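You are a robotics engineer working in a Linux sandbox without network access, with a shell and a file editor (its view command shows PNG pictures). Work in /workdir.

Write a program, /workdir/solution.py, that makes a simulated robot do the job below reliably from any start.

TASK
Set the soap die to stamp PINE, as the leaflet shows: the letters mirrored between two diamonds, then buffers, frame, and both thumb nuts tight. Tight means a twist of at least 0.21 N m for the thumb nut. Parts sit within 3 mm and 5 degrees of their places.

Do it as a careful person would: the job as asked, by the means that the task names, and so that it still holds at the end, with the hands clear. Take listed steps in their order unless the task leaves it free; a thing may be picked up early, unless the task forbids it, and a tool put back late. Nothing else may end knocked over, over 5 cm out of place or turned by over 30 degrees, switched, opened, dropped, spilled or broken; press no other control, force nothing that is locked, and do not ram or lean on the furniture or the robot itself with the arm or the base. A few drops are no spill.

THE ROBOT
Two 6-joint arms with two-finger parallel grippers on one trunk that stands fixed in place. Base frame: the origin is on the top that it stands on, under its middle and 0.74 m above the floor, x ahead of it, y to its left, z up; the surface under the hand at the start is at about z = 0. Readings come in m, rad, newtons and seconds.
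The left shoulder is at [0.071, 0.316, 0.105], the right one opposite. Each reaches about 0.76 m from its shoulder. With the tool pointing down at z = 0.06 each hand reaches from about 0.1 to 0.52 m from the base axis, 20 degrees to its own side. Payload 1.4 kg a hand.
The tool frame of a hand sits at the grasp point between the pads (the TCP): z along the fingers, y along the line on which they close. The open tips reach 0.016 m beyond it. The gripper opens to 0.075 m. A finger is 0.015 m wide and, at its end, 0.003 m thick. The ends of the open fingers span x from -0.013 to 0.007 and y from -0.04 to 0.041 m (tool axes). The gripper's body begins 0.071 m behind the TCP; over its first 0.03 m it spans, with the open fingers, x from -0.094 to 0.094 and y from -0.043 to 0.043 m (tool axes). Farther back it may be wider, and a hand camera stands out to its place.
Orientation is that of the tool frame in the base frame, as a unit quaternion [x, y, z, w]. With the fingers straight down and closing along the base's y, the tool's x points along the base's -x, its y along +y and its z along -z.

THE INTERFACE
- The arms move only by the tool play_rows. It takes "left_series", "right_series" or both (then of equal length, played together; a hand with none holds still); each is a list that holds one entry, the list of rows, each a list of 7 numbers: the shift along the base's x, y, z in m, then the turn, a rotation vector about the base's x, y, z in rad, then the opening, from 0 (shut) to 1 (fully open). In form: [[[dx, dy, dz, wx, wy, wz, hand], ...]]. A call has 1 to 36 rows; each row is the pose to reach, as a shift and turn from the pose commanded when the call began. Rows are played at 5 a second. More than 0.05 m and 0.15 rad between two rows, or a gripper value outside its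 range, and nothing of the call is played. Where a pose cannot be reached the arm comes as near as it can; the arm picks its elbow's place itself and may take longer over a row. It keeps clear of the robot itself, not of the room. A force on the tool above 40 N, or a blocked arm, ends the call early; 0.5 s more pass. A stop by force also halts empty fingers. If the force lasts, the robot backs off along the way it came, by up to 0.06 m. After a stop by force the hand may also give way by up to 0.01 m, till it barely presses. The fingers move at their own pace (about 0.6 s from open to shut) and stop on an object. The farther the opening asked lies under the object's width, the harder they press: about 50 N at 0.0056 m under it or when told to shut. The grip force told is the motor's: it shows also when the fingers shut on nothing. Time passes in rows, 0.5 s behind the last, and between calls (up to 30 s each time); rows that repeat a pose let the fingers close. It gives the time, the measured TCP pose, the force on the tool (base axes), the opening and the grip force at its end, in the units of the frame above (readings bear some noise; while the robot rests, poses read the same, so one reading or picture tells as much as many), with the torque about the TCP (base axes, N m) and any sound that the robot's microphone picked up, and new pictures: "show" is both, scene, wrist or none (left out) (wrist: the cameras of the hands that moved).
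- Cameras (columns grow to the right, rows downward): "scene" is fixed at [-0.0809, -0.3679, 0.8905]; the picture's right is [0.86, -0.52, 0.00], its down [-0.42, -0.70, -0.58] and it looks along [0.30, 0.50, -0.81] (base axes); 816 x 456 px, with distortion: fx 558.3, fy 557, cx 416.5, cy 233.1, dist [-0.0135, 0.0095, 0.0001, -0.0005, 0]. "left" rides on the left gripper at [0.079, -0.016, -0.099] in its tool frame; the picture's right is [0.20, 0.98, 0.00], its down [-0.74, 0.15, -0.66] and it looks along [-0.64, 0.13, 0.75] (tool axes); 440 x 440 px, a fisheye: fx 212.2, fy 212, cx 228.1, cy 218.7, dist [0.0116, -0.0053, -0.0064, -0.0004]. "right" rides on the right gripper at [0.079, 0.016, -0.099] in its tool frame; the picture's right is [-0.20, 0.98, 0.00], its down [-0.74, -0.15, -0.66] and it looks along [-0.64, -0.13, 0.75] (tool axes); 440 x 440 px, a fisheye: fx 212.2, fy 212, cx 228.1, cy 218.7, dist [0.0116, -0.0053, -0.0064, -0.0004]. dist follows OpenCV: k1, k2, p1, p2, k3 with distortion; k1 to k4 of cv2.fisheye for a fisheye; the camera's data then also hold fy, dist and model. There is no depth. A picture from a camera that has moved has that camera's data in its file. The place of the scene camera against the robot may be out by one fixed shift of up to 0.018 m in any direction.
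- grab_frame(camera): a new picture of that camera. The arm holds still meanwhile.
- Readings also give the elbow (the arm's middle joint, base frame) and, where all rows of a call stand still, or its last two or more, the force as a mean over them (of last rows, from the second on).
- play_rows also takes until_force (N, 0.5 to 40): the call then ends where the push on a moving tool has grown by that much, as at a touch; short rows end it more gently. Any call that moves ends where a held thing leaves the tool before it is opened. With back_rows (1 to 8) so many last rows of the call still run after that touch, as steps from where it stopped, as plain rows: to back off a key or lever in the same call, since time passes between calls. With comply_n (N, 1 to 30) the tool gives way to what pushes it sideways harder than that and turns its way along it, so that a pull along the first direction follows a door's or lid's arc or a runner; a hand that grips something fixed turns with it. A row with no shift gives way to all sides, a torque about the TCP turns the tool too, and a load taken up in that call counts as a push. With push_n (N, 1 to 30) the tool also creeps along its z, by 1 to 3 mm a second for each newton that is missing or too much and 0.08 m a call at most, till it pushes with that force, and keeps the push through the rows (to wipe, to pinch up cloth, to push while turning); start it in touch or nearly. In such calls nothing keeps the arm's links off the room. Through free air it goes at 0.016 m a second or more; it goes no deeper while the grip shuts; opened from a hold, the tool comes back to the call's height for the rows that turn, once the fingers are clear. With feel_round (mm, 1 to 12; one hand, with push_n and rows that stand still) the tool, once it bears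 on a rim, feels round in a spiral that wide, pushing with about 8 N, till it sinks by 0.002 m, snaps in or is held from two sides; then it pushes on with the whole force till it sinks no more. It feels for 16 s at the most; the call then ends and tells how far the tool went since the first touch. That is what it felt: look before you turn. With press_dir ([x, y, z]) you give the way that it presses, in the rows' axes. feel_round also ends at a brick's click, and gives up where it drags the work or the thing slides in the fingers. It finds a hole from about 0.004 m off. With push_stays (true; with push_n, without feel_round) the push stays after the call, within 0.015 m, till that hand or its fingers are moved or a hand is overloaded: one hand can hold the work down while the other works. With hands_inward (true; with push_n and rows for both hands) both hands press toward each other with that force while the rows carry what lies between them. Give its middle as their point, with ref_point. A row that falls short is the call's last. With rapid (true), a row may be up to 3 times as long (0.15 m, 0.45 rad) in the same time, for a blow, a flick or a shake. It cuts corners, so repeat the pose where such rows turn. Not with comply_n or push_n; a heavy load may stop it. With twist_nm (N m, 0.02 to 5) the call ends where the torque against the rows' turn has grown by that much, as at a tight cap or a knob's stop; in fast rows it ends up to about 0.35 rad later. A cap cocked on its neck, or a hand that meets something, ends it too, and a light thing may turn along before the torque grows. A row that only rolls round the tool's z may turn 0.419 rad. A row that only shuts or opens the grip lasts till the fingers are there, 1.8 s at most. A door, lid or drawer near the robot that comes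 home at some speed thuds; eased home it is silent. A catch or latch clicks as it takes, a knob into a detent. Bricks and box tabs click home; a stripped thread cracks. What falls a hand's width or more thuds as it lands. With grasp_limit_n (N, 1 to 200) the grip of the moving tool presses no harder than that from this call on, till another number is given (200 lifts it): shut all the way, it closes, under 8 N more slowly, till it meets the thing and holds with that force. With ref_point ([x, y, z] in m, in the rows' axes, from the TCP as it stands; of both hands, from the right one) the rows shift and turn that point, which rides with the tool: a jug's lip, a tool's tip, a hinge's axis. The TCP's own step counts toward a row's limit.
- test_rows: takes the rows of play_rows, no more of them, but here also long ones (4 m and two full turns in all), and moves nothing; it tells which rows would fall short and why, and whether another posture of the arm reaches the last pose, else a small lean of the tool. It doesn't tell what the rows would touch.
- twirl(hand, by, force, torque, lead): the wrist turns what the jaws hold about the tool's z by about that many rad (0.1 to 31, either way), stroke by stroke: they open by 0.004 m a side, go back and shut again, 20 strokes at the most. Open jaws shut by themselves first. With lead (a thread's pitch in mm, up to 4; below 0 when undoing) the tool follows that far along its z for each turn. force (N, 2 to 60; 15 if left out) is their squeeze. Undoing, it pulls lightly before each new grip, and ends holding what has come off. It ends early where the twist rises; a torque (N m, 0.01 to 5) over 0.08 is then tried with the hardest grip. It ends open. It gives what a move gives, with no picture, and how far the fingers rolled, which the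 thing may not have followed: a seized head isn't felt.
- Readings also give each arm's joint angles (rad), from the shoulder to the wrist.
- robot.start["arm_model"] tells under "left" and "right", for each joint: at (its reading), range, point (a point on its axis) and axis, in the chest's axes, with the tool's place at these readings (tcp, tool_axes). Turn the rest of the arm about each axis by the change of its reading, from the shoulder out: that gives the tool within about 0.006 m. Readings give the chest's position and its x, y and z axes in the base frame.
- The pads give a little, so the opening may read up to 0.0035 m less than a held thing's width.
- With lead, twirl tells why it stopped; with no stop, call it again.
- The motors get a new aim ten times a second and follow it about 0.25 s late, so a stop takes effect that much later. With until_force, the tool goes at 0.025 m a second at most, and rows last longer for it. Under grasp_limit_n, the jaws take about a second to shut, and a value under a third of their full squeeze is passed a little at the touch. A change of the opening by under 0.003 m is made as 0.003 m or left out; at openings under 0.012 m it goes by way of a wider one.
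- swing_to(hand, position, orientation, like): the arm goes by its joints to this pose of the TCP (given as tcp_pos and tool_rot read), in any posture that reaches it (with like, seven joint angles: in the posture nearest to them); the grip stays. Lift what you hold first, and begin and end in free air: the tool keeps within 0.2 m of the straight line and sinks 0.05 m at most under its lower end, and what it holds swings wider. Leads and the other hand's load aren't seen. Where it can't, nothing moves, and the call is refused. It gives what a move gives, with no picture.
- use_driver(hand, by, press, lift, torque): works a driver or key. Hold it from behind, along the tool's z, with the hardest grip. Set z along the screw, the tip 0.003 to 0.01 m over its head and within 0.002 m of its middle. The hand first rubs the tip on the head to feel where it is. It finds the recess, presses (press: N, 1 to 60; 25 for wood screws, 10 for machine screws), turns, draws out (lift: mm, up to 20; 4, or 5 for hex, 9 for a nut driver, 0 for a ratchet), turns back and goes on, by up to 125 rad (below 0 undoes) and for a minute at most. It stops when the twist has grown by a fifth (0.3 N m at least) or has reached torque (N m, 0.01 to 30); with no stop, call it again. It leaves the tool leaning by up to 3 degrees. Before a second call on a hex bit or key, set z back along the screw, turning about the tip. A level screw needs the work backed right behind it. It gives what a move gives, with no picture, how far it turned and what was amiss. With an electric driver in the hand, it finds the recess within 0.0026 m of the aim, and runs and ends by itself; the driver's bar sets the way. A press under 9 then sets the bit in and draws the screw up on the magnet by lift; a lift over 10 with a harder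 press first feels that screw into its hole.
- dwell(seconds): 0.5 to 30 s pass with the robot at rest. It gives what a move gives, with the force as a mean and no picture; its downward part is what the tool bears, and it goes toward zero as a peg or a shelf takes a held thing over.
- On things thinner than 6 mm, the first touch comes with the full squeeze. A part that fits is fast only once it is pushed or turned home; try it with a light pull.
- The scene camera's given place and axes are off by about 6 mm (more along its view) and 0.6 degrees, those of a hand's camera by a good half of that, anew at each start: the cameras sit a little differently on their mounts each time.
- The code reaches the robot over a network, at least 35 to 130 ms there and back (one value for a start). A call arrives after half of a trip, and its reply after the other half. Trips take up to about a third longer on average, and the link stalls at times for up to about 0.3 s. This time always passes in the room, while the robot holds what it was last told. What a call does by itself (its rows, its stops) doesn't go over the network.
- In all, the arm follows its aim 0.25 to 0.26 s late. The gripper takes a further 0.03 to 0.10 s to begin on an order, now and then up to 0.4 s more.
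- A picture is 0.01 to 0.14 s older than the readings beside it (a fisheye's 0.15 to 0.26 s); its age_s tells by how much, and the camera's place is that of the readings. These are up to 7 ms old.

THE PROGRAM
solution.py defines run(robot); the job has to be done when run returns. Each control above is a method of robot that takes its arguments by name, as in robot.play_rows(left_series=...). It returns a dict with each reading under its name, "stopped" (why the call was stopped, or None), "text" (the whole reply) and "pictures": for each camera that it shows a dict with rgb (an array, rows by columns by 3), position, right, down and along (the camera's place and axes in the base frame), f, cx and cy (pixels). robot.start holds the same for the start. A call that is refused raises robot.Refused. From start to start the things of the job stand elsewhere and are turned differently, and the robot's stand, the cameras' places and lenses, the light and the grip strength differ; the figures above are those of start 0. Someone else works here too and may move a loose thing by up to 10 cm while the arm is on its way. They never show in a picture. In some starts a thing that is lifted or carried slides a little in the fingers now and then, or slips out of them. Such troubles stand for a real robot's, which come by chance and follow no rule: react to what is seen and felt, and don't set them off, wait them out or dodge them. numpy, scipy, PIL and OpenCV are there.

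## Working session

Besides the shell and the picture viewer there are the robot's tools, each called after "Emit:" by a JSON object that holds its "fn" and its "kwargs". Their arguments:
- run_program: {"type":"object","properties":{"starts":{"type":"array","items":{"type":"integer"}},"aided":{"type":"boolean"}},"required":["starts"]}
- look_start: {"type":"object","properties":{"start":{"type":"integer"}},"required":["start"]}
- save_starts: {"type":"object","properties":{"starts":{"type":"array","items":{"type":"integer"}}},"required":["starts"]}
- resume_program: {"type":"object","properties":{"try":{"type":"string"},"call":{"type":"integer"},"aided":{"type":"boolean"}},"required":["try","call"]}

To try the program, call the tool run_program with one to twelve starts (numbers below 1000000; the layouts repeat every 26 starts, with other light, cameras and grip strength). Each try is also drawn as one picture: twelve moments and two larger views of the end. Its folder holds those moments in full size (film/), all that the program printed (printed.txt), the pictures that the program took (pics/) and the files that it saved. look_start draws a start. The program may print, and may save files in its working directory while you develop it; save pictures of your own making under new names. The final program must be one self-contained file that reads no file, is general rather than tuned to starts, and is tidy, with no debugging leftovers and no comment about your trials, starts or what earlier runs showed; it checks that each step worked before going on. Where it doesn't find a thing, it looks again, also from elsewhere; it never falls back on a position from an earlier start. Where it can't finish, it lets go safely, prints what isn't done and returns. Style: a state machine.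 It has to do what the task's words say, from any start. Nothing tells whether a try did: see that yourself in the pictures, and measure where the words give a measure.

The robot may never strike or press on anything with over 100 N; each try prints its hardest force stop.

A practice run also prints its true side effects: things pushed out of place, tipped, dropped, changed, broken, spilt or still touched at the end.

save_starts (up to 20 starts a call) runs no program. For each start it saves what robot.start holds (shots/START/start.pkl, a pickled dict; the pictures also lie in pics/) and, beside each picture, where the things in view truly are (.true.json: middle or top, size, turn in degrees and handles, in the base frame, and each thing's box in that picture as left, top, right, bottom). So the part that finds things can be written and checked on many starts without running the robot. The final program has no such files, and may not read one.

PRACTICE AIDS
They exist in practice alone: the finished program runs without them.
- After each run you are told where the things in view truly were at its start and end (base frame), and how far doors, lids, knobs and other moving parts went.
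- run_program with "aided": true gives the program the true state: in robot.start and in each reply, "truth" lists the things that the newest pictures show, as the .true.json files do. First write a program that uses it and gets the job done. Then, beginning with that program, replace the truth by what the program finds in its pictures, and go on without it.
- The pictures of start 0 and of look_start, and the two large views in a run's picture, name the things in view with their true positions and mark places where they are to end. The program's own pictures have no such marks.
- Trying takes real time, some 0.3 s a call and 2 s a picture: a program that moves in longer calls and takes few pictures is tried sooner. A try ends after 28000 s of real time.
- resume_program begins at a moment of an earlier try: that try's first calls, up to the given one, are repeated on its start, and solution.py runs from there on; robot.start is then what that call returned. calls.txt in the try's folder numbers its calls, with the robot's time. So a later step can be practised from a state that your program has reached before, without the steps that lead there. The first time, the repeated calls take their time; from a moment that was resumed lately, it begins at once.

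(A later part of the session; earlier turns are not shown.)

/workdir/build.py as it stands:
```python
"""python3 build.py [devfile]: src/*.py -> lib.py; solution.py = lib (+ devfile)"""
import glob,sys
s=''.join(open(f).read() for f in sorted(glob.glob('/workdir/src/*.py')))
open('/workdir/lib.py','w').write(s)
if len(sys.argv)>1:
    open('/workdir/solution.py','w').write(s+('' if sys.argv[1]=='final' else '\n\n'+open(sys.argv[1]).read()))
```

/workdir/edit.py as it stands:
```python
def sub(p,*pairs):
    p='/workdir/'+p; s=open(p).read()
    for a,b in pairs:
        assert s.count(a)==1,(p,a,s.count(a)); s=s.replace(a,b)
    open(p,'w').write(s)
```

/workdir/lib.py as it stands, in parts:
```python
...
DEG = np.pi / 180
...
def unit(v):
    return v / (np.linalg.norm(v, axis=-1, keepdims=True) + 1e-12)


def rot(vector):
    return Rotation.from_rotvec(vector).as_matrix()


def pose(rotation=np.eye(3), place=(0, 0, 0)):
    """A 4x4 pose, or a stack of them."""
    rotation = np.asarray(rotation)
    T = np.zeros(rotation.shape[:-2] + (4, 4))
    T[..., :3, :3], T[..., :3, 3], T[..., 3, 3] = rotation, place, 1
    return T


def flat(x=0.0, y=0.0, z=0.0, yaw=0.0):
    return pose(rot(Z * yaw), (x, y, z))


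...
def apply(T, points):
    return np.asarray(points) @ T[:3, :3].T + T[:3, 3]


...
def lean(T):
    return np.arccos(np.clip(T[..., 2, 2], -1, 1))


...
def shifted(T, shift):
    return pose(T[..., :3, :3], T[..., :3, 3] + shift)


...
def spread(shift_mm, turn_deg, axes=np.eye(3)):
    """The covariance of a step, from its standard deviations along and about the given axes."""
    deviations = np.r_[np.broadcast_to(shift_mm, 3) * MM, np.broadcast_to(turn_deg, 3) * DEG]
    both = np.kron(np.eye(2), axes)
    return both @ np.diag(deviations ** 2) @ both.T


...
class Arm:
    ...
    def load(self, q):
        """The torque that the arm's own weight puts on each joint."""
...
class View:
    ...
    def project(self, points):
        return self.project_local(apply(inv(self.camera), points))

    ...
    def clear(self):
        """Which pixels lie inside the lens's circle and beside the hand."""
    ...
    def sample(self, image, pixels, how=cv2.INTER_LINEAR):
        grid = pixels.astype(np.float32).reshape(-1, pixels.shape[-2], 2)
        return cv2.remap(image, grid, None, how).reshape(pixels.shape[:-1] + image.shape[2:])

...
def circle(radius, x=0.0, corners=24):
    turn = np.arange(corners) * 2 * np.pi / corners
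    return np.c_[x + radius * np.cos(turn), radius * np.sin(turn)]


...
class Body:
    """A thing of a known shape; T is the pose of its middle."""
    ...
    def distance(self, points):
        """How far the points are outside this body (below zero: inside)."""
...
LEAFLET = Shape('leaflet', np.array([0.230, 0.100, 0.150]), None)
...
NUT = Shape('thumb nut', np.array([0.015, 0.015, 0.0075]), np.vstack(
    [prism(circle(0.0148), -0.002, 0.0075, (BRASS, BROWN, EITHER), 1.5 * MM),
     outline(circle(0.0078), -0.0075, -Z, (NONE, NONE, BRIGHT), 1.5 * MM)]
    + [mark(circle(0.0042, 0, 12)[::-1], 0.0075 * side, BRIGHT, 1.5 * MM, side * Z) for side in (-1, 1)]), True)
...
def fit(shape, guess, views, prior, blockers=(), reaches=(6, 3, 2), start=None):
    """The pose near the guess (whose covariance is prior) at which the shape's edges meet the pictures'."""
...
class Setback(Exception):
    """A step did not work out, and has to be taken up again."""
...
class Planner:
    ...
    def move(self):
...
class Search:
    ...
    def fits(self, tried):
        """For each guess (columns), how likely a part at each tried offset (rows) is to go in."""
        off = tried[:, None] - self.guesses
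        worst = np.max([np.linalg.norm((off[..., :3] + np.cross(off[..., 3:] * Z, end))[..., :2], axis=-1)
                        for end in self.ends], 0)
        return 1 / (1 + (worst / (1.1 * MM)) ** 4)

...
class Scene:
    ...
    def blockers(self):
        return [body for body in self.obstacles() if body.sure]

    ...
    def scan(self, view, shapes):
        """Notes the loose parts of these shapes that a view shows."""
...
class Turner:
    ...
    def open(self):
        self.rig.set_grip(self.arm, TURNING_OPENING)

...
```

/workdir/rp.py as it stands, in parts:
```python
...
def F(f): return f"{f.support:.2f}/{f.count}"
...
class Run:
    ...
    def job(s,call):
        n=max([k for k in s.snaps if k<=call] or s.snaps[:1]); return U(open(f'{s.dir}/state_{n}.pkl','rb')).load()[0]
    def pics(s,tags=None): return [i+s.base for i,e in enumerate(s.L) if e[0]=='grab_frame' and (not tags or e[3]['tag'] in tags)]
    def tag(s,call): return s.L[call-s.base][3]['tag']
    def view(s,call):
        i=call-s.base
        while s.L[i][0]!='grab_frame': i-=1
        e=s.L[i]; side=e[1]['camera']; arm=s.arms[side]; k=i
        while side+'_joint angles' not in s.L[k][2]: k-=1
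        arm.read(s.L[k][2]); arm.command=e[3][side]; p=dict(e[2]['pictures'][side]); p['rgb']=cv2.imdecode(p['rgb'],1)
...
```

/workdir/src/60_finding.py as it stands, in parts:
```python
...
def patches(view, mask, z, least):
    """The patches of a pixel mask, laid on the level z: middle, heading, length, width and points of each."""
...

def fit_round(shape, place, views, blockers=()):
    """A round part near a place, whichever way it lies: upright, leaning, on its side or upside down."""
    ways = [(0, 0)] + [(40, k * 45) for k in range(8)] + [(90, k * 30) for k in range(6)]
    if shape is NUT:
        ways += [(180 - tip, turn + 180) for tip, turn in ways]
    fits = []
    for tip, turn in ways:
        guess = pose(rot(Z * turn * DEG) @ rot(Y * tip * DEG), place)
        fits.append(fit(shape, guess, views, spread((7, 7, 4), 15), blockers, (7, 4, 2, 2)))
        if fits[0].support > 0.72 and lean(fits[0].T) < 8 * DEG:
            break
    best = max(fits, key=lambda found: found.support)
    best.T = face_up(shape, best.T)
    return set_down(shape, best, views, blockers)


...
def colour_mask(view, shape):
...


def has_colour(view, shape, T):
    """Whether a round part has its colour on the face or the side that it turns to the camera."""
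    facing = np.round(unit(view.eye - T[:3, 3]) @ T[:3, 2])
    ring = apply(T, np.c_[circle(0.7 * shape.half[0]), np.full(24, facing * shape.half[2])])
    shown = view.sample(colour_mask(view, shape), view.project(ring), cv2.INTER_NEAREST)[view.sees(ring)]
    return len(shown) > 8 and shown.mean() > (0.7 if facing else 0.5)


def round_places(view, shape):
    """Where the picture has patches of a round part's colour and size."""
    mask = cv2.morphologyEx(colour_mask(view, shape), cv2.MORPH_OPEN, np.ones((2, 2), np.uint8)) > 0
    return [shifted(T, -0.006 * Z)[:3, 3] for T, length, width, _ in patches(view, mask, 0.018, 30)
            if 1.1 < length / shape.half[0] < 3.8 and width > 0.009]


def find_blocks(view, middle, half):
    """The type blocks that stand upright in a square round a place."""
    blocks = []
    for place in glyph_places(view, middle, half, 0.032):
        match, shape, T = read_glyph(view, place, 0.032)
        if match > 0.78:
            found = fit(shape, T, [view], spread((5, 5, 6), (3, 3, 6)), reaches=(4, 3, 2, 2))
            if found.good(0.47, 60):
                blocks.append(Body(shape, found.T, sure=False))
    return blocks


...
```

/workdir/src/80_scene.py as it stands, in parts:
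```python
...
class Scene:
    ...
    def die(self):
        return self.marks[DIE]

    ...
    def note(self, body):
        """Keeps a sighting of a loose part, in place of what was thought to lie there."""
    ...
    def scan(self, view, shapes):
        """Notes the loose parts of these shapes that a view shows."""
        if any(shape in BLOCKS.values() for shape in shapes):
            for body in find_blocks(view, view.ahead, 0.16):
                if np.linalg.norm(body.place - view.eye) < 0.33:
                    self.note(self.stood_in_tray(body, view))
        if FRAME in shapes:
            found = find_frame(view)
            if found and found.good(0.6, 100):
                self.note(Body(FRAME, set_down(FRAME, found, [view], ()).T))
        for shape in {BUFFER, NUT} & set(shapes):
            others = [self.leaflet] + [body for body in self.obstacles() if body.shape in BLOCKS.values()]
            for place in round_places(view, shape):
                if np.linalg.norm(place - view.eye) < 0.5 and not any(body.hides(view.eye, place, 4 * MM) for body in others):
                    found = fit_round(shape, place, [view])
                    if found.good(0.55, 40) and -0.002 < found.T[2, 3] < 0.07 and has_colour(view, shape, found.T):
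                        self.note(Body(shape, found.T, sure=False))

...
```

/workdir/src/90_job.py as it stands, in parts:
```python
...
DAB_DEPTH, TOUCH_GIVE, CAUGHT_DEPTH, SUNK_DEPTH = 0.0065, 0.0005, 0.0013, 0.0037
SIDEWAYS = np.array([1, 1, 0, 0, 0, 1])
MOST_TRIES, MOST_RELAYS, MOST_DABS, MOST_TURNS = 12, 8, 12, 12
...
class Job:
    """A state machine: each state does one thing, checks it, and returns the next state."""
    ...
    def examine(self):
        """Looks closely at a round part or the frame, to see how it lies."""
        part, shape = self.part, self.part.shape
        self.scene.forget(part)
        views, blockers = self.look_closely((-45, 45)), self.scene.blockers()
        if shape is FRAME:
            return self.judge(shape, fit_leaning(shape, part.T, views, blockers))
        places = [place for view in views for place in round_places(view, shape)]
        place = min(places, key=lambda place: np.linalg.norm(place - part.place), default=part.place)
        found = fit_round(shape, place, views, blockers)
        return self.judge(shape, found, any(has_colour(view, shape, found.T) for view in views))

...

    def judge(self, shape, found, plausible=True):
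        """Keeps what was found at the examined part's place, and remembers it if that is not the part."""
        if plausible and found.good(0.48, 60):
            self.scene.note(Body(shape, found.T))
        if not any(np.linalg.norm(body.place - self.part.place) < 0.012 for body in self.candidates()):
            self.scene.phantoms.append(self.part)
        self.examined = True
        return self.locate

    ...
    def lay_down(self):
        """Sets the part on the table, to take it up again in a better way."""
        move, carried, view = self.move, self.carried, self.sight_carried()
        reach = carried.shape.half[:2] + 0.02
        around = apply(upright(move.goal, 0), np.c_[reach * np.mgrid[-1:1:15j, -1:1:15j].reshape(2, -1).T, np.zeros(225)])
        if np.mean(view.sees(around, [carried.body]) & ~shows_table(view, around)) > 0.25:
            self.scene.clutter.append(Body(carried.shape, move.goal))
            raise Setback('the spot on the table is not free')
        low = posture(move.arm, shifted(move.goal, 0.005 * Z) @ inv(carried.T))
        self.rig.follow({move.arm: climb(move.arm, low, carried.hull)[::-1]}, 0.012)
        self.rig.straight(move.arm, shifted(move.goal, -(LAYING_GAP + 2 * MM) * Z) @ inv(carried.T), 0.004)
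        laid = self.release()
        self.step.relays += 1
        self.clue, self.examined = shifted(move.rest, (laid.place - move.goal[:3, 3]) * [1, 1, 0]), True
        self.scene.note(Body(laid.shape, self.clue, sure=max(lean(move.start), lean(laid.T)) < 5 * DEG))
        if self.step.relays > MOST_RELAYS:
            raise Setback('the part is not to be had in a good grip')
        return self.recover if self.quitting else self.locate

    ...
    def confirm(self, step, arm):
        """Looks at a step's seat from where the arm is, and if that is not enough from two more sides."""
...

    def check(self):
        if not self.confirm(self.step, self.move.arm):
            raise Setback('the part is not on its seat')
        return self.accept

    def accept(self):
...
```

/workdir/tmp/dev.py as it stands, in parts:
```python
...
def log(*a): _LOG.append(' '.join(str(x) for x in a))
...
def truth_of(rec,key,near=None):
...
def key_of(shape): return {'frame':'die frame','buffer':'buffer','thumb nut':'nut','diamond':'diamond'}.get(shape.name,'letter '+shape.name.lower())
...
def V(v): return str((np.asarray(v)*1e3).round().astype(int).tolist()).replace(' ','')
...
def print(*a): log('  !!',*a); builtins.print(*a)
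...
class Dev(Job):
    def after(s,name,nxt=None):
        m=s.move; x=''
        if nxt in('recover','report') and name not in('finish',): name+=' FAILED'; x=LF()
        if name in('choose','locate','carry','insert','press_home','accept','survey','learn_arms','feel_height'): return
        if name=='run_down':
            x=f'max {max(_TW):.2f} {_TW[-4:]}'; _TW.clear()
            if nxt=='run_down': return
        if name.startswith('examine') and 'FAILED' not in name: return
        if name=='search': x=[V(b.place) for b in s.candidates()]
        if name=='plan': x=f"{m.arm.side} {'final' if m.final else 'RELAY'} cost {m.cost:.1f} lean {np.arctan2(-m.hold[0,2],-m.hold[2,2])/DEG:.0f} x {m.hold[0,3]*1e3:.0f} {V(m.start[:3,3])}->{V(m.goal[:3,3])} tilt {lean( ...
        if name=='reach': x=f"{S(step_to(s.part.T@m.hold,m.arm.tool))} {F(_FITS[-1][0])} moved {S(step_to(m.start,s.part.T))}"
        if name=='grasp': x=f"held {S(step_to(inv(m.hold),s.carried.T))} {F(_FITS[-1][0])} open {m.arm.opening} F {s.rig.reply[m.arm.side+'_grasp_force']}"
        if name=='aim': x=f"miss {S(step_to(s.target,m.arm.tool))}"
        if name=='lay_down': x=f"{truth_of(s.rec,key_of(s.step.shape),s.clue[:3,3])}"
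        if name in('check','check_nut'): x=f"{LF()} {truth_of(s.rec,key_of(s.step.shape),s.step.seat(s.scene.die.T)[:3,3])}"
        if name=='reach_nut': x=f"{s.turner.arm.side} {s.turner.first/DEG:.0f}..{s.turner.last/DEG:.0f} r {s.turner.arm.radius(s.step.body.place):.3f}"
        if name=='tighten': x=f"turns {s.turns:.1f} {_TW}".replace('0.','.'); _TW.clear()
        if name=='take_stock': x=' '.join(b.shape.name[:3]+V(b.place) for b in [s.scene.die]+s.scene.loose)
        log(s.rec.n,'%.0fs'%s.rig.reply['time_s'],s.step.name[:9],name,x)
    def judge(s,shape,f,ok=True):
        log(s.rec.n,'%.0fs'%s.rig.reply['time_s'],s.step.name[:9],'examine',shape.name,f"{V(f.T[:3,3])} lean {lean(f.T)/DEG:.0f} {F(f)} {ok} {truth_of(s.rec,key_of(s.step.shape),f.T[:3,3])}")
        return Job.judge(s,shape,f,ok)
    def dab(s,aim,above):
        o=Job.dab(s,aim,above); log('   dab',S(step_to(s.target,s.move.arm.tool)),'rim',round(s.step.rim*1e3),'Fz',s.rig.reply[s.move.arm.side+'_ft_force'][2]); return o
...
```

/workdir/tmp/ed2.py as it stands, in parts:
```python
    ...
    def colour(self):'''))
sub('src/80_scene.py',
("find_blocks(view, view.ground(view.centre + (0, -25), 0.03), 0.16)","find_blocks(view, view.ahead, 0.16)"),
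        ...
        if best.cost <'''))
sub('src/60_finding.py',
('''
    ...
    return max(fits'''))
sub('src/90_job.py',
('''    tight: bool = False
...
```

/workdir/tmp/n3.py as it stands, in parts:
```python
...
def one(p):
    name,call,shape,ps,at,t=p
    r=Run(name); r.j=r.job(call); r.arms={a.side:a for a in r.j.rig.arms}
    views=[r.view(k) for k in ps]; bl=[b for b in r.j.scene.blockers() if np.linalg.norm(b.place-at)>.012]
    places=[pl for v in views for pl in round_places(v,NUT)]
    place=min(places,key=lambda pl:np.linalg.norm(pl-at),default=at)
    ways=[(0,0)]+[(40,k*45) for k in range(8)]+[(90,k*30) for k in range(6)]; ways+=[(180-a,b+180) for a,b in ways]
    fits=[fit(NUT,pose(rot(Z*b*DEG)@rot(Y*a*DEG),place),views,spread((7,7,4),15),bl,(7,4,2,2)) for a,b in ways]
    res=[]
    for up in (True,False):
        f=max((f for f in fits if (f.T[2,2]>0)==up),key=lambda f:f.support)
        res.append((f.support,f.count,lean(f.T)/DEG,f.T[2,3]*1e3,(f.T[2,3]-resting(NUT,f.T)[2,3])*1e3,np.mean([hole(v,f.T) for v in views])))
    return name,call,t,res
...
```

```bash
cd /workdir && sed -i "s/    views=\[r.view(k) for k in ps\]; bl=/    r.j.scene.__dict__.setdefault('leaflet',Body(LEAFLET,flat(3,3)))\n    views=[r.view(k) for k in ps]; bl=/; s/Pool(8)/Pool(2)/" tmp/n3.py && time OMP_NUM_THREADS=1 ./py tmp/n3.py
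```

```text
0241 359 None | 0.51/172 l43 z11 gap-5 h0.00 | 0.50/157 l149 z12 gap-2 h0.21
02419 413 (10, 35) | 0.86/182 l34 z10 gap-4 h1.00 | 0.71/204 l146 z15 gap0 h0.46
02520 397 (12, 42) | 0.79/186 l42 z9 gap-6 h0.96 | 0.52/168 l164 z10 gap-1 h0.46
02520 464 (15, 90) | 0.61/198 l88 z15 gap-0 h0.50 | 0.31/206 l116 z16 gap-1 h0.00
02520 481 (15, 90) | 0.60/200 l89 z15 gap0 h0.50 | 0.33/206 l131 z17 gap1 h0.04
0254 442 (11, 41) | 0.79/184 l41 z12 gap-4 h1.00 | 0.53/196 l153 z13 gap-1 h0.75
02627 319 None | 0.74/184 l1 z14 gap7 h1.00 | 0.59/202 l175 z19 gap11 h0.54
02627 347 None | 0.82/180 l3 z15 gap7 h1.00 | 0.64/202 l176 z20 gap12 h0.50
02635 356 None | 0.77/182 l1 z15 gap7 h1.00 | 0.58/206 l177 z19 gap11 h0.46
02635 386 None | 0.76/180 l10 z17 gap7 h1.00 | 0.66/198 l170 z21 gap11 h0.75
02644 402 (12, 45) | 0.65/184 l43 z12 gap-4 h0.83 | 0.41/200 l161 z14 gap2 h0.29
02650 345 (8, 0) | 0.62/184 l7 z10 gap1 h0.75 | 0.54/197 l152 z15 gap1 h0.29
02752 714 (8, 180) | 0.63/182 l10 z3 gap-7 h0.42 | 0.74/206 l179 z9 gap1 h0.96
02752 737 None | 0.55/178 l28 z4 gap-10 h0.25 | 0.62/206 l179 z8 gap0 h0.75
02752 763 (8, 180) | 0.55/176 l18 z4 gap-8 h0.38 | 0.64/206 l177 z9 gap1 h0.79
02752 789 (8, 180) | 0.60/178 l16 z3 gap-8 h0.33 | 0.69/205 l179 z8 gap0 h0.83
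02752 815 None | 0.59/180 l16 z3 gap-9 h0.33 | 0.65/206 l177 z9 gap0 h0.67
02752 841 (8, 180) | 0.57/176 l27 z4 gap-9 h0.33 | 0.70/205 l180 z8 gap1 h0.79
02752 867 None | 0.58/180 l18 z2 gap-10 h0.38 | 0.68/206 l179 z7 gap-1 h0.79
02752 896 (8, 180) | 0.58/180 l30 z5 gap-9 h0.33 | 0.65/208 l179 z9 gap1 h0.75
02752 923 (8, 180) | 0.55/178 l31 z5 gap-9 h0.29 | 0.67/206 l179 z8 gap1 h0.83
02752 949 (8, 180) | 0.61/180 l17 z2 gap-10 h0.33 | 0.71/203 l178 z8 gap-0 h0.88
02752 970 (8, 180) | 0.61/182 l3 z1 gap-7 h0.42 | 0.71/206 l179 z6 gap-1 h1.00
02752 999 (8, 180) | 0.60/176 l26 z5 gap-8 h0.38 | 0.65/206 l178 z8 gap0 h0.79
02752 1025 (8, 180) | 0.59/180 l13 z2 gap-9 h0.33 | 0.64/206 l176 z8 gap-1 h0.75
02752 1051 (8, 180) | 0.57/180 l10 z3 gap-7 h0.38 | 0.72/205 l179 z9 gap1 h0.96
02752 1077 None | 0.57/180 l15 z2 gap-10 h0.38 | 0.65/205 l178 z7 gap-1 h0.75
02752 1103 (8, 180) | 0.56/180 l16 z2 gap-9 h0.38 | 0.59/204 l177 z8 gap-0 h0.75
02752 1129 (8, 180) | 0.61/184 l5 z3 gap-6 h0.46 | 0.71/206 l179 z8 gap-0 h1.00
02752 1155 None | 0.61/182 l1 z3 gap-5 h0.42 | 0.72/203 l179 z8 gap1 h1.00
02752 1181 (8, 180) | 0.59/176 l32 z4 gap-10 h0.33 | 0.71/206 l179 z7 gap-0 h0.83
02755 595 None | 0.58/180 l9 z3 gap-7 h0.42 | 0.70/206 l178 z7 gap-1 h1.00
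02755 688 None | 0.61/180 l18 z4 gap-8 h0.38 | 0.67/206 l180 z9 gap1 h1.00
02755 714 (8, 180) | 0.74/184 l1 z6 gap-2 h0.42 | 0.84/206 l179 z11 gap3 h1.00
02755 732 (8, 180) | 0.77/182 l0 z5 gap-3 h0.50 | 0.86/206 l180 z10 gap2 h1.00
02765 518 (13, 158) | 0.76/179 l22 z8 gap-5 h0.29 | 0.87/202 l157 z13 gap0 h1.00
02765 535 None | 0.79/176 l5 z14 gap6 h1.00 | 0.63/197 l175 z19 gap10 h0.54
02765 589 None | 0.74/182 l2 z1 gap-7 h0.50 | 0.85/204 l179 z6 gap-2 h0.92
02774 691 (15, 90) | 0.68/210 l90 z15 gap-0 h0.25 | 0.38/207 l146 z16 gap2 h0.00
02774 714 (15, 90) | 0.67/210 l89 z15 gap-0 h0.04 | 0.33/184 l97 z15 gap-1 h0.25
02777 697 None | 0.51/186 l22 z4 gap-8 h0.54 | 0.60/207 l177 z9 gap0 h0.67
02777 722 None | 0.53/178 l18 z3 gap-9 h0.33 | 0.65/206 l177 z8 gap-1 h0.62
02777 742 None | 0.53/172 l20 z3 gap-9 h0.38 | 0.70/206 l178 z8 gap0 h0.50
02777 764 None | 0.53/182 l3 z7 gap-2 h0.38 | 0.61/205 l178 z10 gap2 h0.54
02777 784 None | 0.56/182 l3 z5 gap-3 h0.42 | 0.66/206 l178 z10 gap2 h0.71
02777 804 (8, 180) | 0.57/174 l2 z5 gap-3 h0.42 | 0.65/179 l179 z10 gap2 h0.67
02777 897 (8, 180) | 0.56/174 l3 z8 gap-1 h0.46 | 0.63/184 l178 z11 gap3 h0.62
02777 909 (8, 180) | 0.59/150 l2 z3 gap-5 h0.42 | 0.72/176 l178 z8 gap0 h0.75
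02777 933 (8, 180) | 0.58/182 l3 z4 gap-4 h0.25 | 0.67/206 l179 z9 gap1 h0.33
02777 960 None | 0.60/174 l33 z2 gap-12 h0.25 | 0.74/206 l179 z6 gap-2 h1.00
02777 986 None | 0.64/184 l2 z3 gap-5 h0.42 | 0.74/206 l180 z8 gap0 h0.92
02777 1015 (8, 180) | 0.64/182 l29 z3 gap-11 h0.29 | 0.67/203 l178 z8 gap-0 h1.00
02777 1041 (8, 180) | 0.61/170 l29 z5 gap-9 h0.29 | 0.69/206 l178 z9 gap1 h0.88
02777 1064 None | 0.62/182 l2 z2 gap-6 h0.42 | 0.73/207 l179 z7 gap-0 h1.00
02777 1090 None | 0.62/182 l8 z2 gap-7 h0.42 | 0.72/206 l179 z8 gap-0 h1.00
02777 1116 (8, 180) | 0.61/174 l30 z4 gap-10 h0.33 | 0.68/206 l179 z7 gap-0 h0.96
02777 1142 None | 0.62/180 l2 z3 gap-6 h0.42 | 0.74/206 l180 z7 gap-0 h0.92
02777 1171 (8, 180) | 0.64/182 l28 z4 gap-10 h0.33 | 0.65/204 l180 z9 gap2 h0.96
02777 1197 (8, 180) | 0.61/184 l2 z2 gap-6 h0.38 | 0.71/206 l179 z7 gap-0 h0.96
02777 1224 (8, 180) | 0.63/172 l28 z4 gap-9 h0.33 | 0.70/204 l180 z8 gap0 h0.96
02777 1251 None | 0.64/176 l26 z5 gap-8 h0.38 | 0.71/206 l179 z9 gap1 h0.92
02777 1278 None | 0.62/170 l28 z5 gap-9 h0.33 | 0.71/203 l178 z9 gap1 h0.83
02777 1305 None | 0.67/180 l2 z2 gap-6 h0.42 | 0.75/204 l179 z8 gap-0 h0.96
02777 1571 (8, 180) | 0.66/180 l28 z4 gap-10 h0.38 | 0.71/204 l179 z8 gap1 h1.00
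02777 1597 (8, 180) | 0.61/182 l4 z3 gap-5 h0.38 | 0.73/206 l180 z9 gap1 h1.00
02777 1623 (8, 180) | 0.62/182 l35 z5 gap-9 h0.33 | 0.61/203 l179 z8 gap1 h0.79
real	1m2.417s
user	1m54.280s
sys	0m4.969s
```

```bash
cd /workdir && cp -r src tmp/src_ctx9_start && cat > tmp/ed1.py <<'E'
from edit import sub
sub('src/60_finding.py',
('''    fits = []
    for tip, turn in ways:
        guess = pose(rot(Z * turn * DEG) @ rot(Y * tip * DEG), place)
        fits.append(fit(shape, guess, views, spread((7, 7, 4), 15), blockers, (7, 4, 2, 2)))
        if fits[0].support > 0.72 and lean(fits[0].T) < 8 * DEG:
            break
    best = max(fits, key=lambda found: found.support)
''','''    merits, fits = [], []
    for tip, turn in ways:
        guess = pose(rot(Z * turn * DEG) @ rot(Y * tip * DEG), place)
        fits.append(fit(shape, guess, views, spread((7, 7, 4), 15), blockers, (7, 4, 2, 2)))
        merits.append(fits[-1].support + 0.2 * np.mean([shows_hole(view, shape, fits[-1].T) for view in views]))
        if merits[0] > 0.92 and lean(fits[0].T) < 8 * DEG:
            break
    best = fits[np.argmax(merits)]
'''),
('''def has_colour(view, shape, T):
    """Whether a round part has its colour on the face or the side that it turns to the camera."""
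    facing = np.round(unit(view.eye - T[:3, 3]) @ T[:3, 2])
    ring = apply(T, np.c_[circle(0.7 * shape.half[0]), np.full(24, facing * shape.half[2])])
''','''def face_ring(view, shape, T, radius):
    """Which face a round part turns to the camera (0 for its side), and a ring of points there."""
    facing = np.round(unit(view.eye - T[:3, 3]) @ T[:3, 2])
    return facing, apply(T, np.c_[circle(radius), np.full(24, facing * shape.half[2])])


def shows_hole(view, shape, T):
    """How much of a round part's hole is dark. On a nut's hub it lies higher, which tells the sides apart."""
    facing, hole = face_ring(view, shape, T, 0.003)
    inner, outer = (view.sample(view.colour, view.project(ring))[:, 0]
                    for ring in (hole, face_ring(view, shape, T, 0.006)[1]))
    return np.mean(inner < 0.55 * np.median(outer)) if facing and shape is NUT else 0.5 if shape is NUT else 1


def has_colour(view, shape, T):
    """Whether a round part has its colour on the face or the side that it turns to the camera."""
    facing, ring = face_ring(view, shape, T, 0.7 * shape.half[0])
'''))
E
./py tmp/ed1.py; python3 build.py; cat > tmp/n4.py <<'E'
from rp import *
import sys
from multiprocessing import Pool
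P=[p for p in pickle.load(open('/workdir/tmp/pairs.pkl','rb')) if p[2]!='buffer']
def one(p):
    name,call,shape,ps,at,t=p
    r=Run(name); r.j=r.job(call); r.arms={a.side:a for a in r.j.rig.arms}
    r.j.scene.__dict__.setdefault('leaflet',Body(LEAFLET,flat(3,3)))
    views=[r.view(k) for k in ps]; bl=[b for b in r.j.scene.blockers() if np.linalg.norm(b.place-at)>.012]
    places=[pl for v in views for pl in round_places(v,NUT)]
    place=min(places,key=lambda pl:np.linalg.norm(pl-at),default=at)
    f=fit_round(NUT,place,views,bl)
    return name,call,t,F(f),lean(f.T)/DEG,f.T[2,3]*1e3,np.mean([shows_hole(v,NUT,f.T) for v in views]),f.good(.48,60) and any(has_colour(v,NUT,f.T) for v in views)
if __name__=='__main__':
    R=Pool(2).map(one,P); ok=0
    for name,call,t,f,l,z,h,good in R:
        if t and good and abs(t[1]-l)<8 and abs(t[0][2]*1e3-z)<3.5: ok+=1
        elif t or good and not(l>172 and abs(z-8)<3) and not (l<5 and abs(z-15)<2): print(name,call,t and (round(t[0][2]*1e3),t[1]),f,'l%.0f z%.0f h%.2f'%(l,z,h),good)
    print(ok)
E
time OMP_NUM_THREADS=1 ./py tmp/n4.py
```

```text
026_start35 386 None 0.76/180 l10 z17 h1.00 True
105
real	0m48.569s
user	1m17.498s
sys	0m4.777s
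```

```bash
cd /workdir && cp tmp/src_ctx9_start/60_finding.py src/60_finding.py && cat > tmp/ed1.py <<'E'
from edit import sub
sub('src/60_finding.py',
('''def fit_round(shape, place, views, blockers=()):
''','''def hole_miss(view, T):
    """How much of a nut's hole is not dark where this pose has it. The hole tells the hub's side from the head's."""
    face = np.sign(unit(view.eye - T[:3, 3]) @ T[:3, 2]) * NUT.half[2]
    hole, rim = (view.sample(view.colour, view.project(apply(T, np.c_[circle(radius), np.full(24, face)])))[:, 0]
                 for radius in (0.003, 0.0058))
    return np.mean(hole > 0.55 * np.median(rim))


def fit_round(shape, place, views, blockers=()):
'''),
('''    fits = []
    for tip, turn in ways:
        guess = pose(rot(Z * turn * DEG) @ rot(Y * tip * DEG), place)
        fits.append(fit(shape, guess, views, spread((7, 7, 4), 15), blockers, (7, 4, 2, 2)))
        if fits[0].support > 0.72 and lean(fits[0].T) < 8 * DEG:
            break
    best = max(fits, key=lambda found: found.support)
''','''    fits, merits = [], []
    for tip, turn in ways:
        guess = pose(rot(Z * turn * DEG) @ rot(Y * tip * DEG), place)
        fits.append(fit(shape, guess, views, spread((7, 7, 4), 15), blockers, (7, 4, 2, 2)))
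        merits.append(fits[-1].support - 0.2 * np.mean([shape is NUT and hole_miss(view, fits[-1].T) for view in views]))
        if merits[0] > 0.72 and lean(fits[0].T) < 8 * DEG:
            break
    best = fits[np.argmax(merits)]
'''),
('''def round_places(view, shape):
    """Where the picture has patches of a round part's colour and size."""
    mask = cv2.morphologyEx(colour_mask(view, shape), cv2.MORPH_OPEN, np.ones((2, 2), np.uint8)) > 0
    return [shifted(T, -0.006 * Z)[:3, 3] for T, length, width, _ in patches(view, mask, 0.018, 30)
''','''def round_places(view, shape, z):
    """Where the picture has patches of a round part's colour and size, if its middle is at the height z."""
    mask = cv2.morphologyEx(colour_mask(view, shape), cv2.MORPH_OPEN, np.ones((2, 2), np.uint8)) > 0
    return [shifted(T, -0.006 * Z)[:3, 3] for T, length, width, _ in patches(view, mask, z + 0.006, 30)
'''))
sub('src/80_scene.py',
('''            for place in round_places(view, shape):
''','''            on_die = [place for z in (0.028, 0.048) for place in round_places(view, shape, z) if self.die.distance(place) < z - 0.015]
            for place in round_places(view, shape, 0.012) + on_die:
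'''))
sub('src/90_job.py',
("for place in round_places(view, shape)]","for place in round_places(view, shape, part.place[2])]"))
E
./py tmp/ed1.py; python3 build.py; sed -i 's/round_places(v,NUT)/round_places(v,NUT,.012)/; s/shows_hole(v,NUT,f.T)/hole_miss(v,f.T)/' tmp/n4.py;  OMP_NUM_THREADS=1 ./py tmp/n4.py; grep -hE "(thum|thu) check " runs/02[57]*/log.txt | awk '{print $6}' | sort | tr '\n' ' '
```

```text
026_start35 386 None 0.76/180 l10 z17 h0.00 True
105
0.69/92 0.71/92 0.74/90 0.76/90 0.76/92 0.76/92 0.77/92 0.77/92 0.78/90 0.78/92 0.79/76 0.79/90 0.79/92 0.79/92 0.80/90 0.80/90 0.81/90 0.81/92 0.81/92 0.81/92 0.81/92 0.82/92 0.82/92 0.83/92 0.83/92 0.85/90 0.86/90 0.86/92 0.86/92 0.86/92 0.86/92 0.87/92 0.90/92 FAILED 
```

```bash
cd /workdir && cat > tmp/n5.py <<'E'
from rp import *
r=Run('027_start55'); r.j=r.job(800); r.arms={a.side:a for a in r.j.rig.arms}; sc=r.j.scene
print([ (b.shape.name,(b.place*1e3).round()) for b in sc.seated[-3:]])
sc.seated=[b for b in sc.seated if b.shape is not NUT]
for p in [p for p in r.pics() if 790<p<880]:
    v=r.view(p); sc.loose=[]; sc.scan(v,[NUT]); print(p,r.tag(p),[((b.place*1e3).round().tolist(),round(lean(b.T)/DEG)) for b in sc.loose])
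E
./py tmp/n5.py; sed -n 215,241p runs/027_start55/log.txt | cut -c1-200
```

```text
[('buffer', array([ 320., -351.,   26.])), ('frame', array([ 320., -251.,   35.])), ('thumb nut', array([ 320., -151.,   45.]))]
804 check [([316.0, -356.0, 36.0], 177)]
807 check [([321.0, -354.0, 37.0], 177), ([319.0, -244.0, 53.0], 55)]
810 check [([334.0, -91.0, 15.0], 0), ([323.0, -348.0, 38.0], 178), ([329.0, -113.0, 29.0], 4), ([321.0, -145.0, 49.0], 8)]
813 search [([342.0, -118.0, 13.0], 19), ([330.0, -355.0, 17.0], 5), ([331.0, -133.0, 31.0], 5), ([316.0, -246.0, 48.0], 42)]
816 examine [([321.0, -354.0, 40.0], 177), ([318.0, -268.0, 53.0], 90)]
819 examine [([323.0, -349.0, 40.0], 177), ([322.0, -141.0, 48.0], 2)]
822 examine [([330.0, -395.0, 15.0], 0), ([324.0, -370.0, 30.0], 1), ([320.0, -152.0, 50.0], 3), ([317.0, -227.0, 48.0], 97), ([319.0, -344.0, 49.0], 180)]
825 examine [([320.0, -148.0, 47.0], 4), ([319.0, -230.0, 53.0], 50)]
828 search [([342.0, -118.0, 14.0], 17), ([329.0, -355.0, 19.0], 6), ([331.0, -133.0, 31.0], 6), ([316.0, -244.0, 48.0], 51)]
831 search [([320.0, -355.0, 36.0], 177)]
834 search [([324.0, -348.0, 36.0], 177)]
837 search [([340.0, -338.0, 13.0], 21), ([320.0, -352.0, 46.0], 177)]
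840 examine [([321.0, -354.0, 40.0], 177)]
843 examine [([322.0, -349.0, 40.0], 177), ([316.0, -249.0, 49.0], 38), ([316.0, -226.0, 49.0], 39), ([322.0, -142.0, 48.0], 1)]
846 search [([342.0, -119.0, 13.0], 19), ([330.0, -356.0, 18.0], 6), ([331.0, -134.0, 31.0], 5), ([317.0, -246.0, 47.0], 41)]
849 search [([321.0, -357.0, 35.0], 177), ([320.0, -244.0, 54.0], 57)]
852 search [([323.0, -348.0, 37.0], 177)]
855 search [([341.0, -340.0, 13.0], 169), ([320.0, -352.0, 47.0], 176)]
858 search []
861 search []
864 search [([321.0, -353.0, 34.0], 174)]
867 search [([333.0, -367.0, 14.0], 20), ([416.0, 111.0, 13.0], 141), ([330.0, -138.0, 31.0], 9), ([317.0, -234.0, 48.0], 61), ([319.0, -351.0, 47.0], 179)]
870 search [([339.0, -356.0, 16.0], 0), ([340.0, -133.0, 31.0], 4), ([325.0, -147.0, 48.0], 1)]
873 examine [([330.0, -403.0, 13.0], 21), ([323.0, -368.0, 31.0], 2), ([320.0, -152.0, 50.0], 3), ([317.0, -202.0, 50.0], 45), ([317.0, -223.0, 51.0], 98), ([317.0, -249.0, 51.0], 148), ([319.0, -343.0, 50.0], 179)]
876 examine [([320.0, -148.0, 46.0], 5)]
879 search [([339.0, -116.0, 13.0], 19), ([334.0, -357.0, 14.0], 23), ([330.0, -134.0, 32.0], 6), ([317.0, -238.0, 46.0], 93)]
732 1147s right thu examine thumb nut [178,64,5] lean 0 0.77/182 True [([178, 65, 8], 38.0, 180)]
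735 1151s right thu plan right final cost 0.1 lean -0 x 0 [178,64,5]->[320,-351,45] tilt 0->0 j6 2 42
740 1161s right thu reach 0.2 0.3 -0.7 -0.3 0.1 0.2 0.61/92 moved 0.7 -0.6 -0.3 -0.0 0.0 2.2
743 1165s right thu grasp held 2.1 0.0 -0.7 0.0 -0.2 0.0 0.58/92 open 0.0289 F 55.3
     held 744 1.8 0.3 -0.6 0.1 0.1 0.0 0.65/56 | slid 0.3 0.2 1.5 0.1 -0.6 0.0 0.69/56  tz 3 tilt 180
     held 746 1.9 0.3 -0.5 0.1 0.2 0.0 0.62/56 | slid 0.1 0.1 1.8 0.1 -0.8 0.0 0.68/56  tz 2 tilt 179
     held 748 2.0 0.2 -0.6 0.1 0.3 0.0 0.63/56 | slid -0.1 0.1 2.1 0.1 -0.9 -0.0 0.72/56  tz 3 tilt 179
748 1173s right thu aim miss -0.6 0.5 17.8 0.2 0.1 0.3
   dab 6.3 2.7 11.7 -0.1 -0.3 0.0 rim 14 Fz 2.9
   felt -1.8
     held 754 3.2 0.5 -2.2 0.1 0.9 -0.0 0.55/54 | slid 0.8 0.4 0.9 0.1 0.1 0.0 0.72/56  tz 1 tilt 179
   dab 0.6 0.8 13.4 -0.1 -0.2 0.1 rim 14 Fz 4.8
   dab -0.2 0.3 13.2 -0.2 -0.3 0.1 rim 14 Fz 3.6
     held 765 3.0 0.6 -2.3 0.1 0.9 0.0 0.58/56 | slid 1.2 0.4 0.5 0.1 0.6 0.0 0.68/56  tz 1 tilt 179
   dab 1.1 -0.7 13.3 -0.1 -0.4 0.1 rim 14 Fz 4.2
   dab 0.4 -1.7 13.2 -0.1 -0.6 -0.1 rim 14 Fz 5.4
     held 774 2.9 0.6 -2.3 0.1 1.0 0.0 0.52/57 | slid 1.5 0.5 -0.0 0.1 1.8 0.0 0.69/56  tz 1 tilt 179
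   dab -1.4 -0.7 13.1 -0.2 -0.5 -0.1 rim 14 Fz 4.6
   dab -0.8 0.5 13.4 -0.2 -0.6 -0.0 rim 14 Fz 5.3
     held 782 2.9 0.6 -2.3 0.1 1.2 0.0 0.55/57 | slid 1.4 0.4 0.2 0.1 2.3 0.0 0.72/56  tz 1 tilt 180
   dab -1.1 2.2 6.1 0.2 0.1 -0.2 rim 14 Fz 0.1
803 1248s right thu start_thread 
  !! right thumb nut: the part is not on its seat
810 1256s right thu check FAILED 0.87/58 off -0.2 -0.0 -9.2 -0.5 0.4 -0.0
810 1256s right thu recover 
813 1259s right thu search ['[342,-118,13]', '[330,-355,17]']
819 1266s right thu examine thumb nut [325,-367,12] lean 0 0.91/1 True [([320, -350, 46], -148.0, 180)]
```

```bash
cd /workdir && cp tmp/src_ctx9_start/80_scene.py src/80_scene.py && cat > tmp/ed2.py <<'E'
from edit import sub
sub('src/60_finding.py',
('''def round_places(view, shape, z):
''','''def round_places(view, shape, z=0.012):
'''),
('''def find_blocks(view, middle, half):
''','''def round_guesses(views, shape, near):
    """Where a round part may be that two views show near a place: at that place's height, or where both agree."""
    places = [place for view in views for place in round_places(view, shape, near[2])]
    yield min(places, key=lambda place: np.linalg.norm(place - near), default=near)
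    pairs = [pair for z in np.arange(0.008, 0.06, 0.006)
             for pair in itertools.product(*(round_places(view, shape, z) for view in views))]
    if pairs:
        yield np.mean(min(pairs, key=lambda pair: 4 * np.linalg.norm(pair[0] - pair[1]) + np.linalg.norm(pair[0] - near)), 0)


def find_blocks(view, middle, half):
'''))
sub('src/90_job.py',
('''        places = [place for view in views for place in round_places(view, shape, part.place[2])]
        place = min(places, key=lambda place: np.linalg.norm(place - part.place), default=part.place)
        found = fit_round(shape, place, views, blockers)
        return self.judge(shape, found, any(has_colour(view, shape, found.T) for view in views))
''','''        fits = (fit_round(shape, place, views, blockers) for place in round_guesses(views, shape, part.place))
        return self.judge(shape, next((found for found in fits if found.good(*CLOSE_FIT)
                                       and any(has_colour(view, shape, found.T) for view in views)), None))
'''),
('''    def judge(self, shape, found, plausible=True):
''','''    def judge(self, shape, found):
'''),
("        if plausible and found.good(0.48, 60):","        if found and found.good(*CLOSE_FIT):"),
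("SIDEWAYS = np","CLOSE_FIT = 0.48, 60\nSIDEWAYS = np"),
('''        if not self.confirm(self.step, self.move.arm):
            raise Setback('the part is not on its seat')
''','''        if not self.confirm(self.step, self.move.arm):
            self.scene.note(Body(self.step.shape, self.clue, sure=False))
            raise Setback('the part is not on its seat')
'''),
('''        self.step.relays += 1
''','''        self.step.relays += 1
        self.scene.phantoms.clear()
'''))
sub('exp/dev.py',
('''    def judge(s,shape,f,ok=True):
        log(s.rec.n,'%.0fs'%s.rig.reply['time_s'],s.step.name[:9],'examine',shape.name,f"{V(f.T[:3,3])} lean {lean(f.T)/DEG:.0f} {F(f)} {ok} {truth_of(s.rec,key_of(s.step.shape),f.T[:3,3])}")
        return Job.judge(s,shape,f,ok)
''','''    def judge(s,shape,f):
        log(s.rec.n,'%.0fs'%s.rig.reply['time_s'],s.step.name[:9],'examine',shape.name,f"{V(f.T[:3,3])} lean {lean(f.T)/DEG:.0f} {F(f)} {truth_of(s.rec,key_of(s.step.shape),f.T[:3,3])}" if f else f'NONE at {V(s.part.place)}')
        return Job.judge(s,shape,f)
'''),
("x=f'max {max(_TW):.2f}","x=f'max {max(_TW,default=0):.2f}"))
E
./py tmp/ed2.py; python3 build.py; cat > tmp/n6.py <<'E'
from rp import *
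r=Run('027_start55'); r.j=r.job(800); r.arms={a.side:a for a in r.j.rig.arms}; sc=r.j.scene
sc.seated=[b for b in sc.seated if b.shape is not NUT]; sc.loose=[]
for ps,near in (((816,819),(330,-355,17)),((822,825),(342,-118,13)),((840,843),(340,-338,13)),((873,876),(339,-116,13)),((822,825),(320,-151,52))):
    views=[r.view(p) for p in ps]
    for g in round_guesses(views,NUT,np.array(near)*1e-3):
        f=fit_round(NUT,g,views,sc.blockers()); print(ps,(g*1e3).round(),(f.T[:3,3]*1e3).round(),round(lean(f.T)/DEG),F(f),any(has_colour(v,NUT,f.T) for v in views))
E
./py tmp/n6.py
```

```text
(816, 819) [ 324. -365.   17.] [ 323. -366.   17.] 34 0.43/23 True
(816, 819) [ 319. -350.   44.] [ 320. -350.   47.] 179 0.83/168 True
(822, 825) [ 323. -134.   13.] [ 320. -132.   16.] 27 0.51/49 True
(822, 825) [ 319. -152.   56.] [ 320. -150.   52.] 2 0.81/179 True
(840, 843) [ 331. -344.   13.] [ 331. -344.   13.] 40 0.00/0 True
(840, 843) [ 319. -350.   44.] [ 320. -350.   47.] 180 0.82/172 True
(873, 876) [ 319. -135.   13.] [ 319. -135.   13.] 96 0.87/12 True
(873, 876) [ 317. -152.   56.] [ 320. -150.   53.] 2 0.80/182 True
(822, 825) [ 320. -149.   52.] [ 320. -150.   52.] 1 0.82/177 True
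(822, 825) [ 319. -152.   56.] [ 320. -150.   52.] 2 0.81/179 True
```

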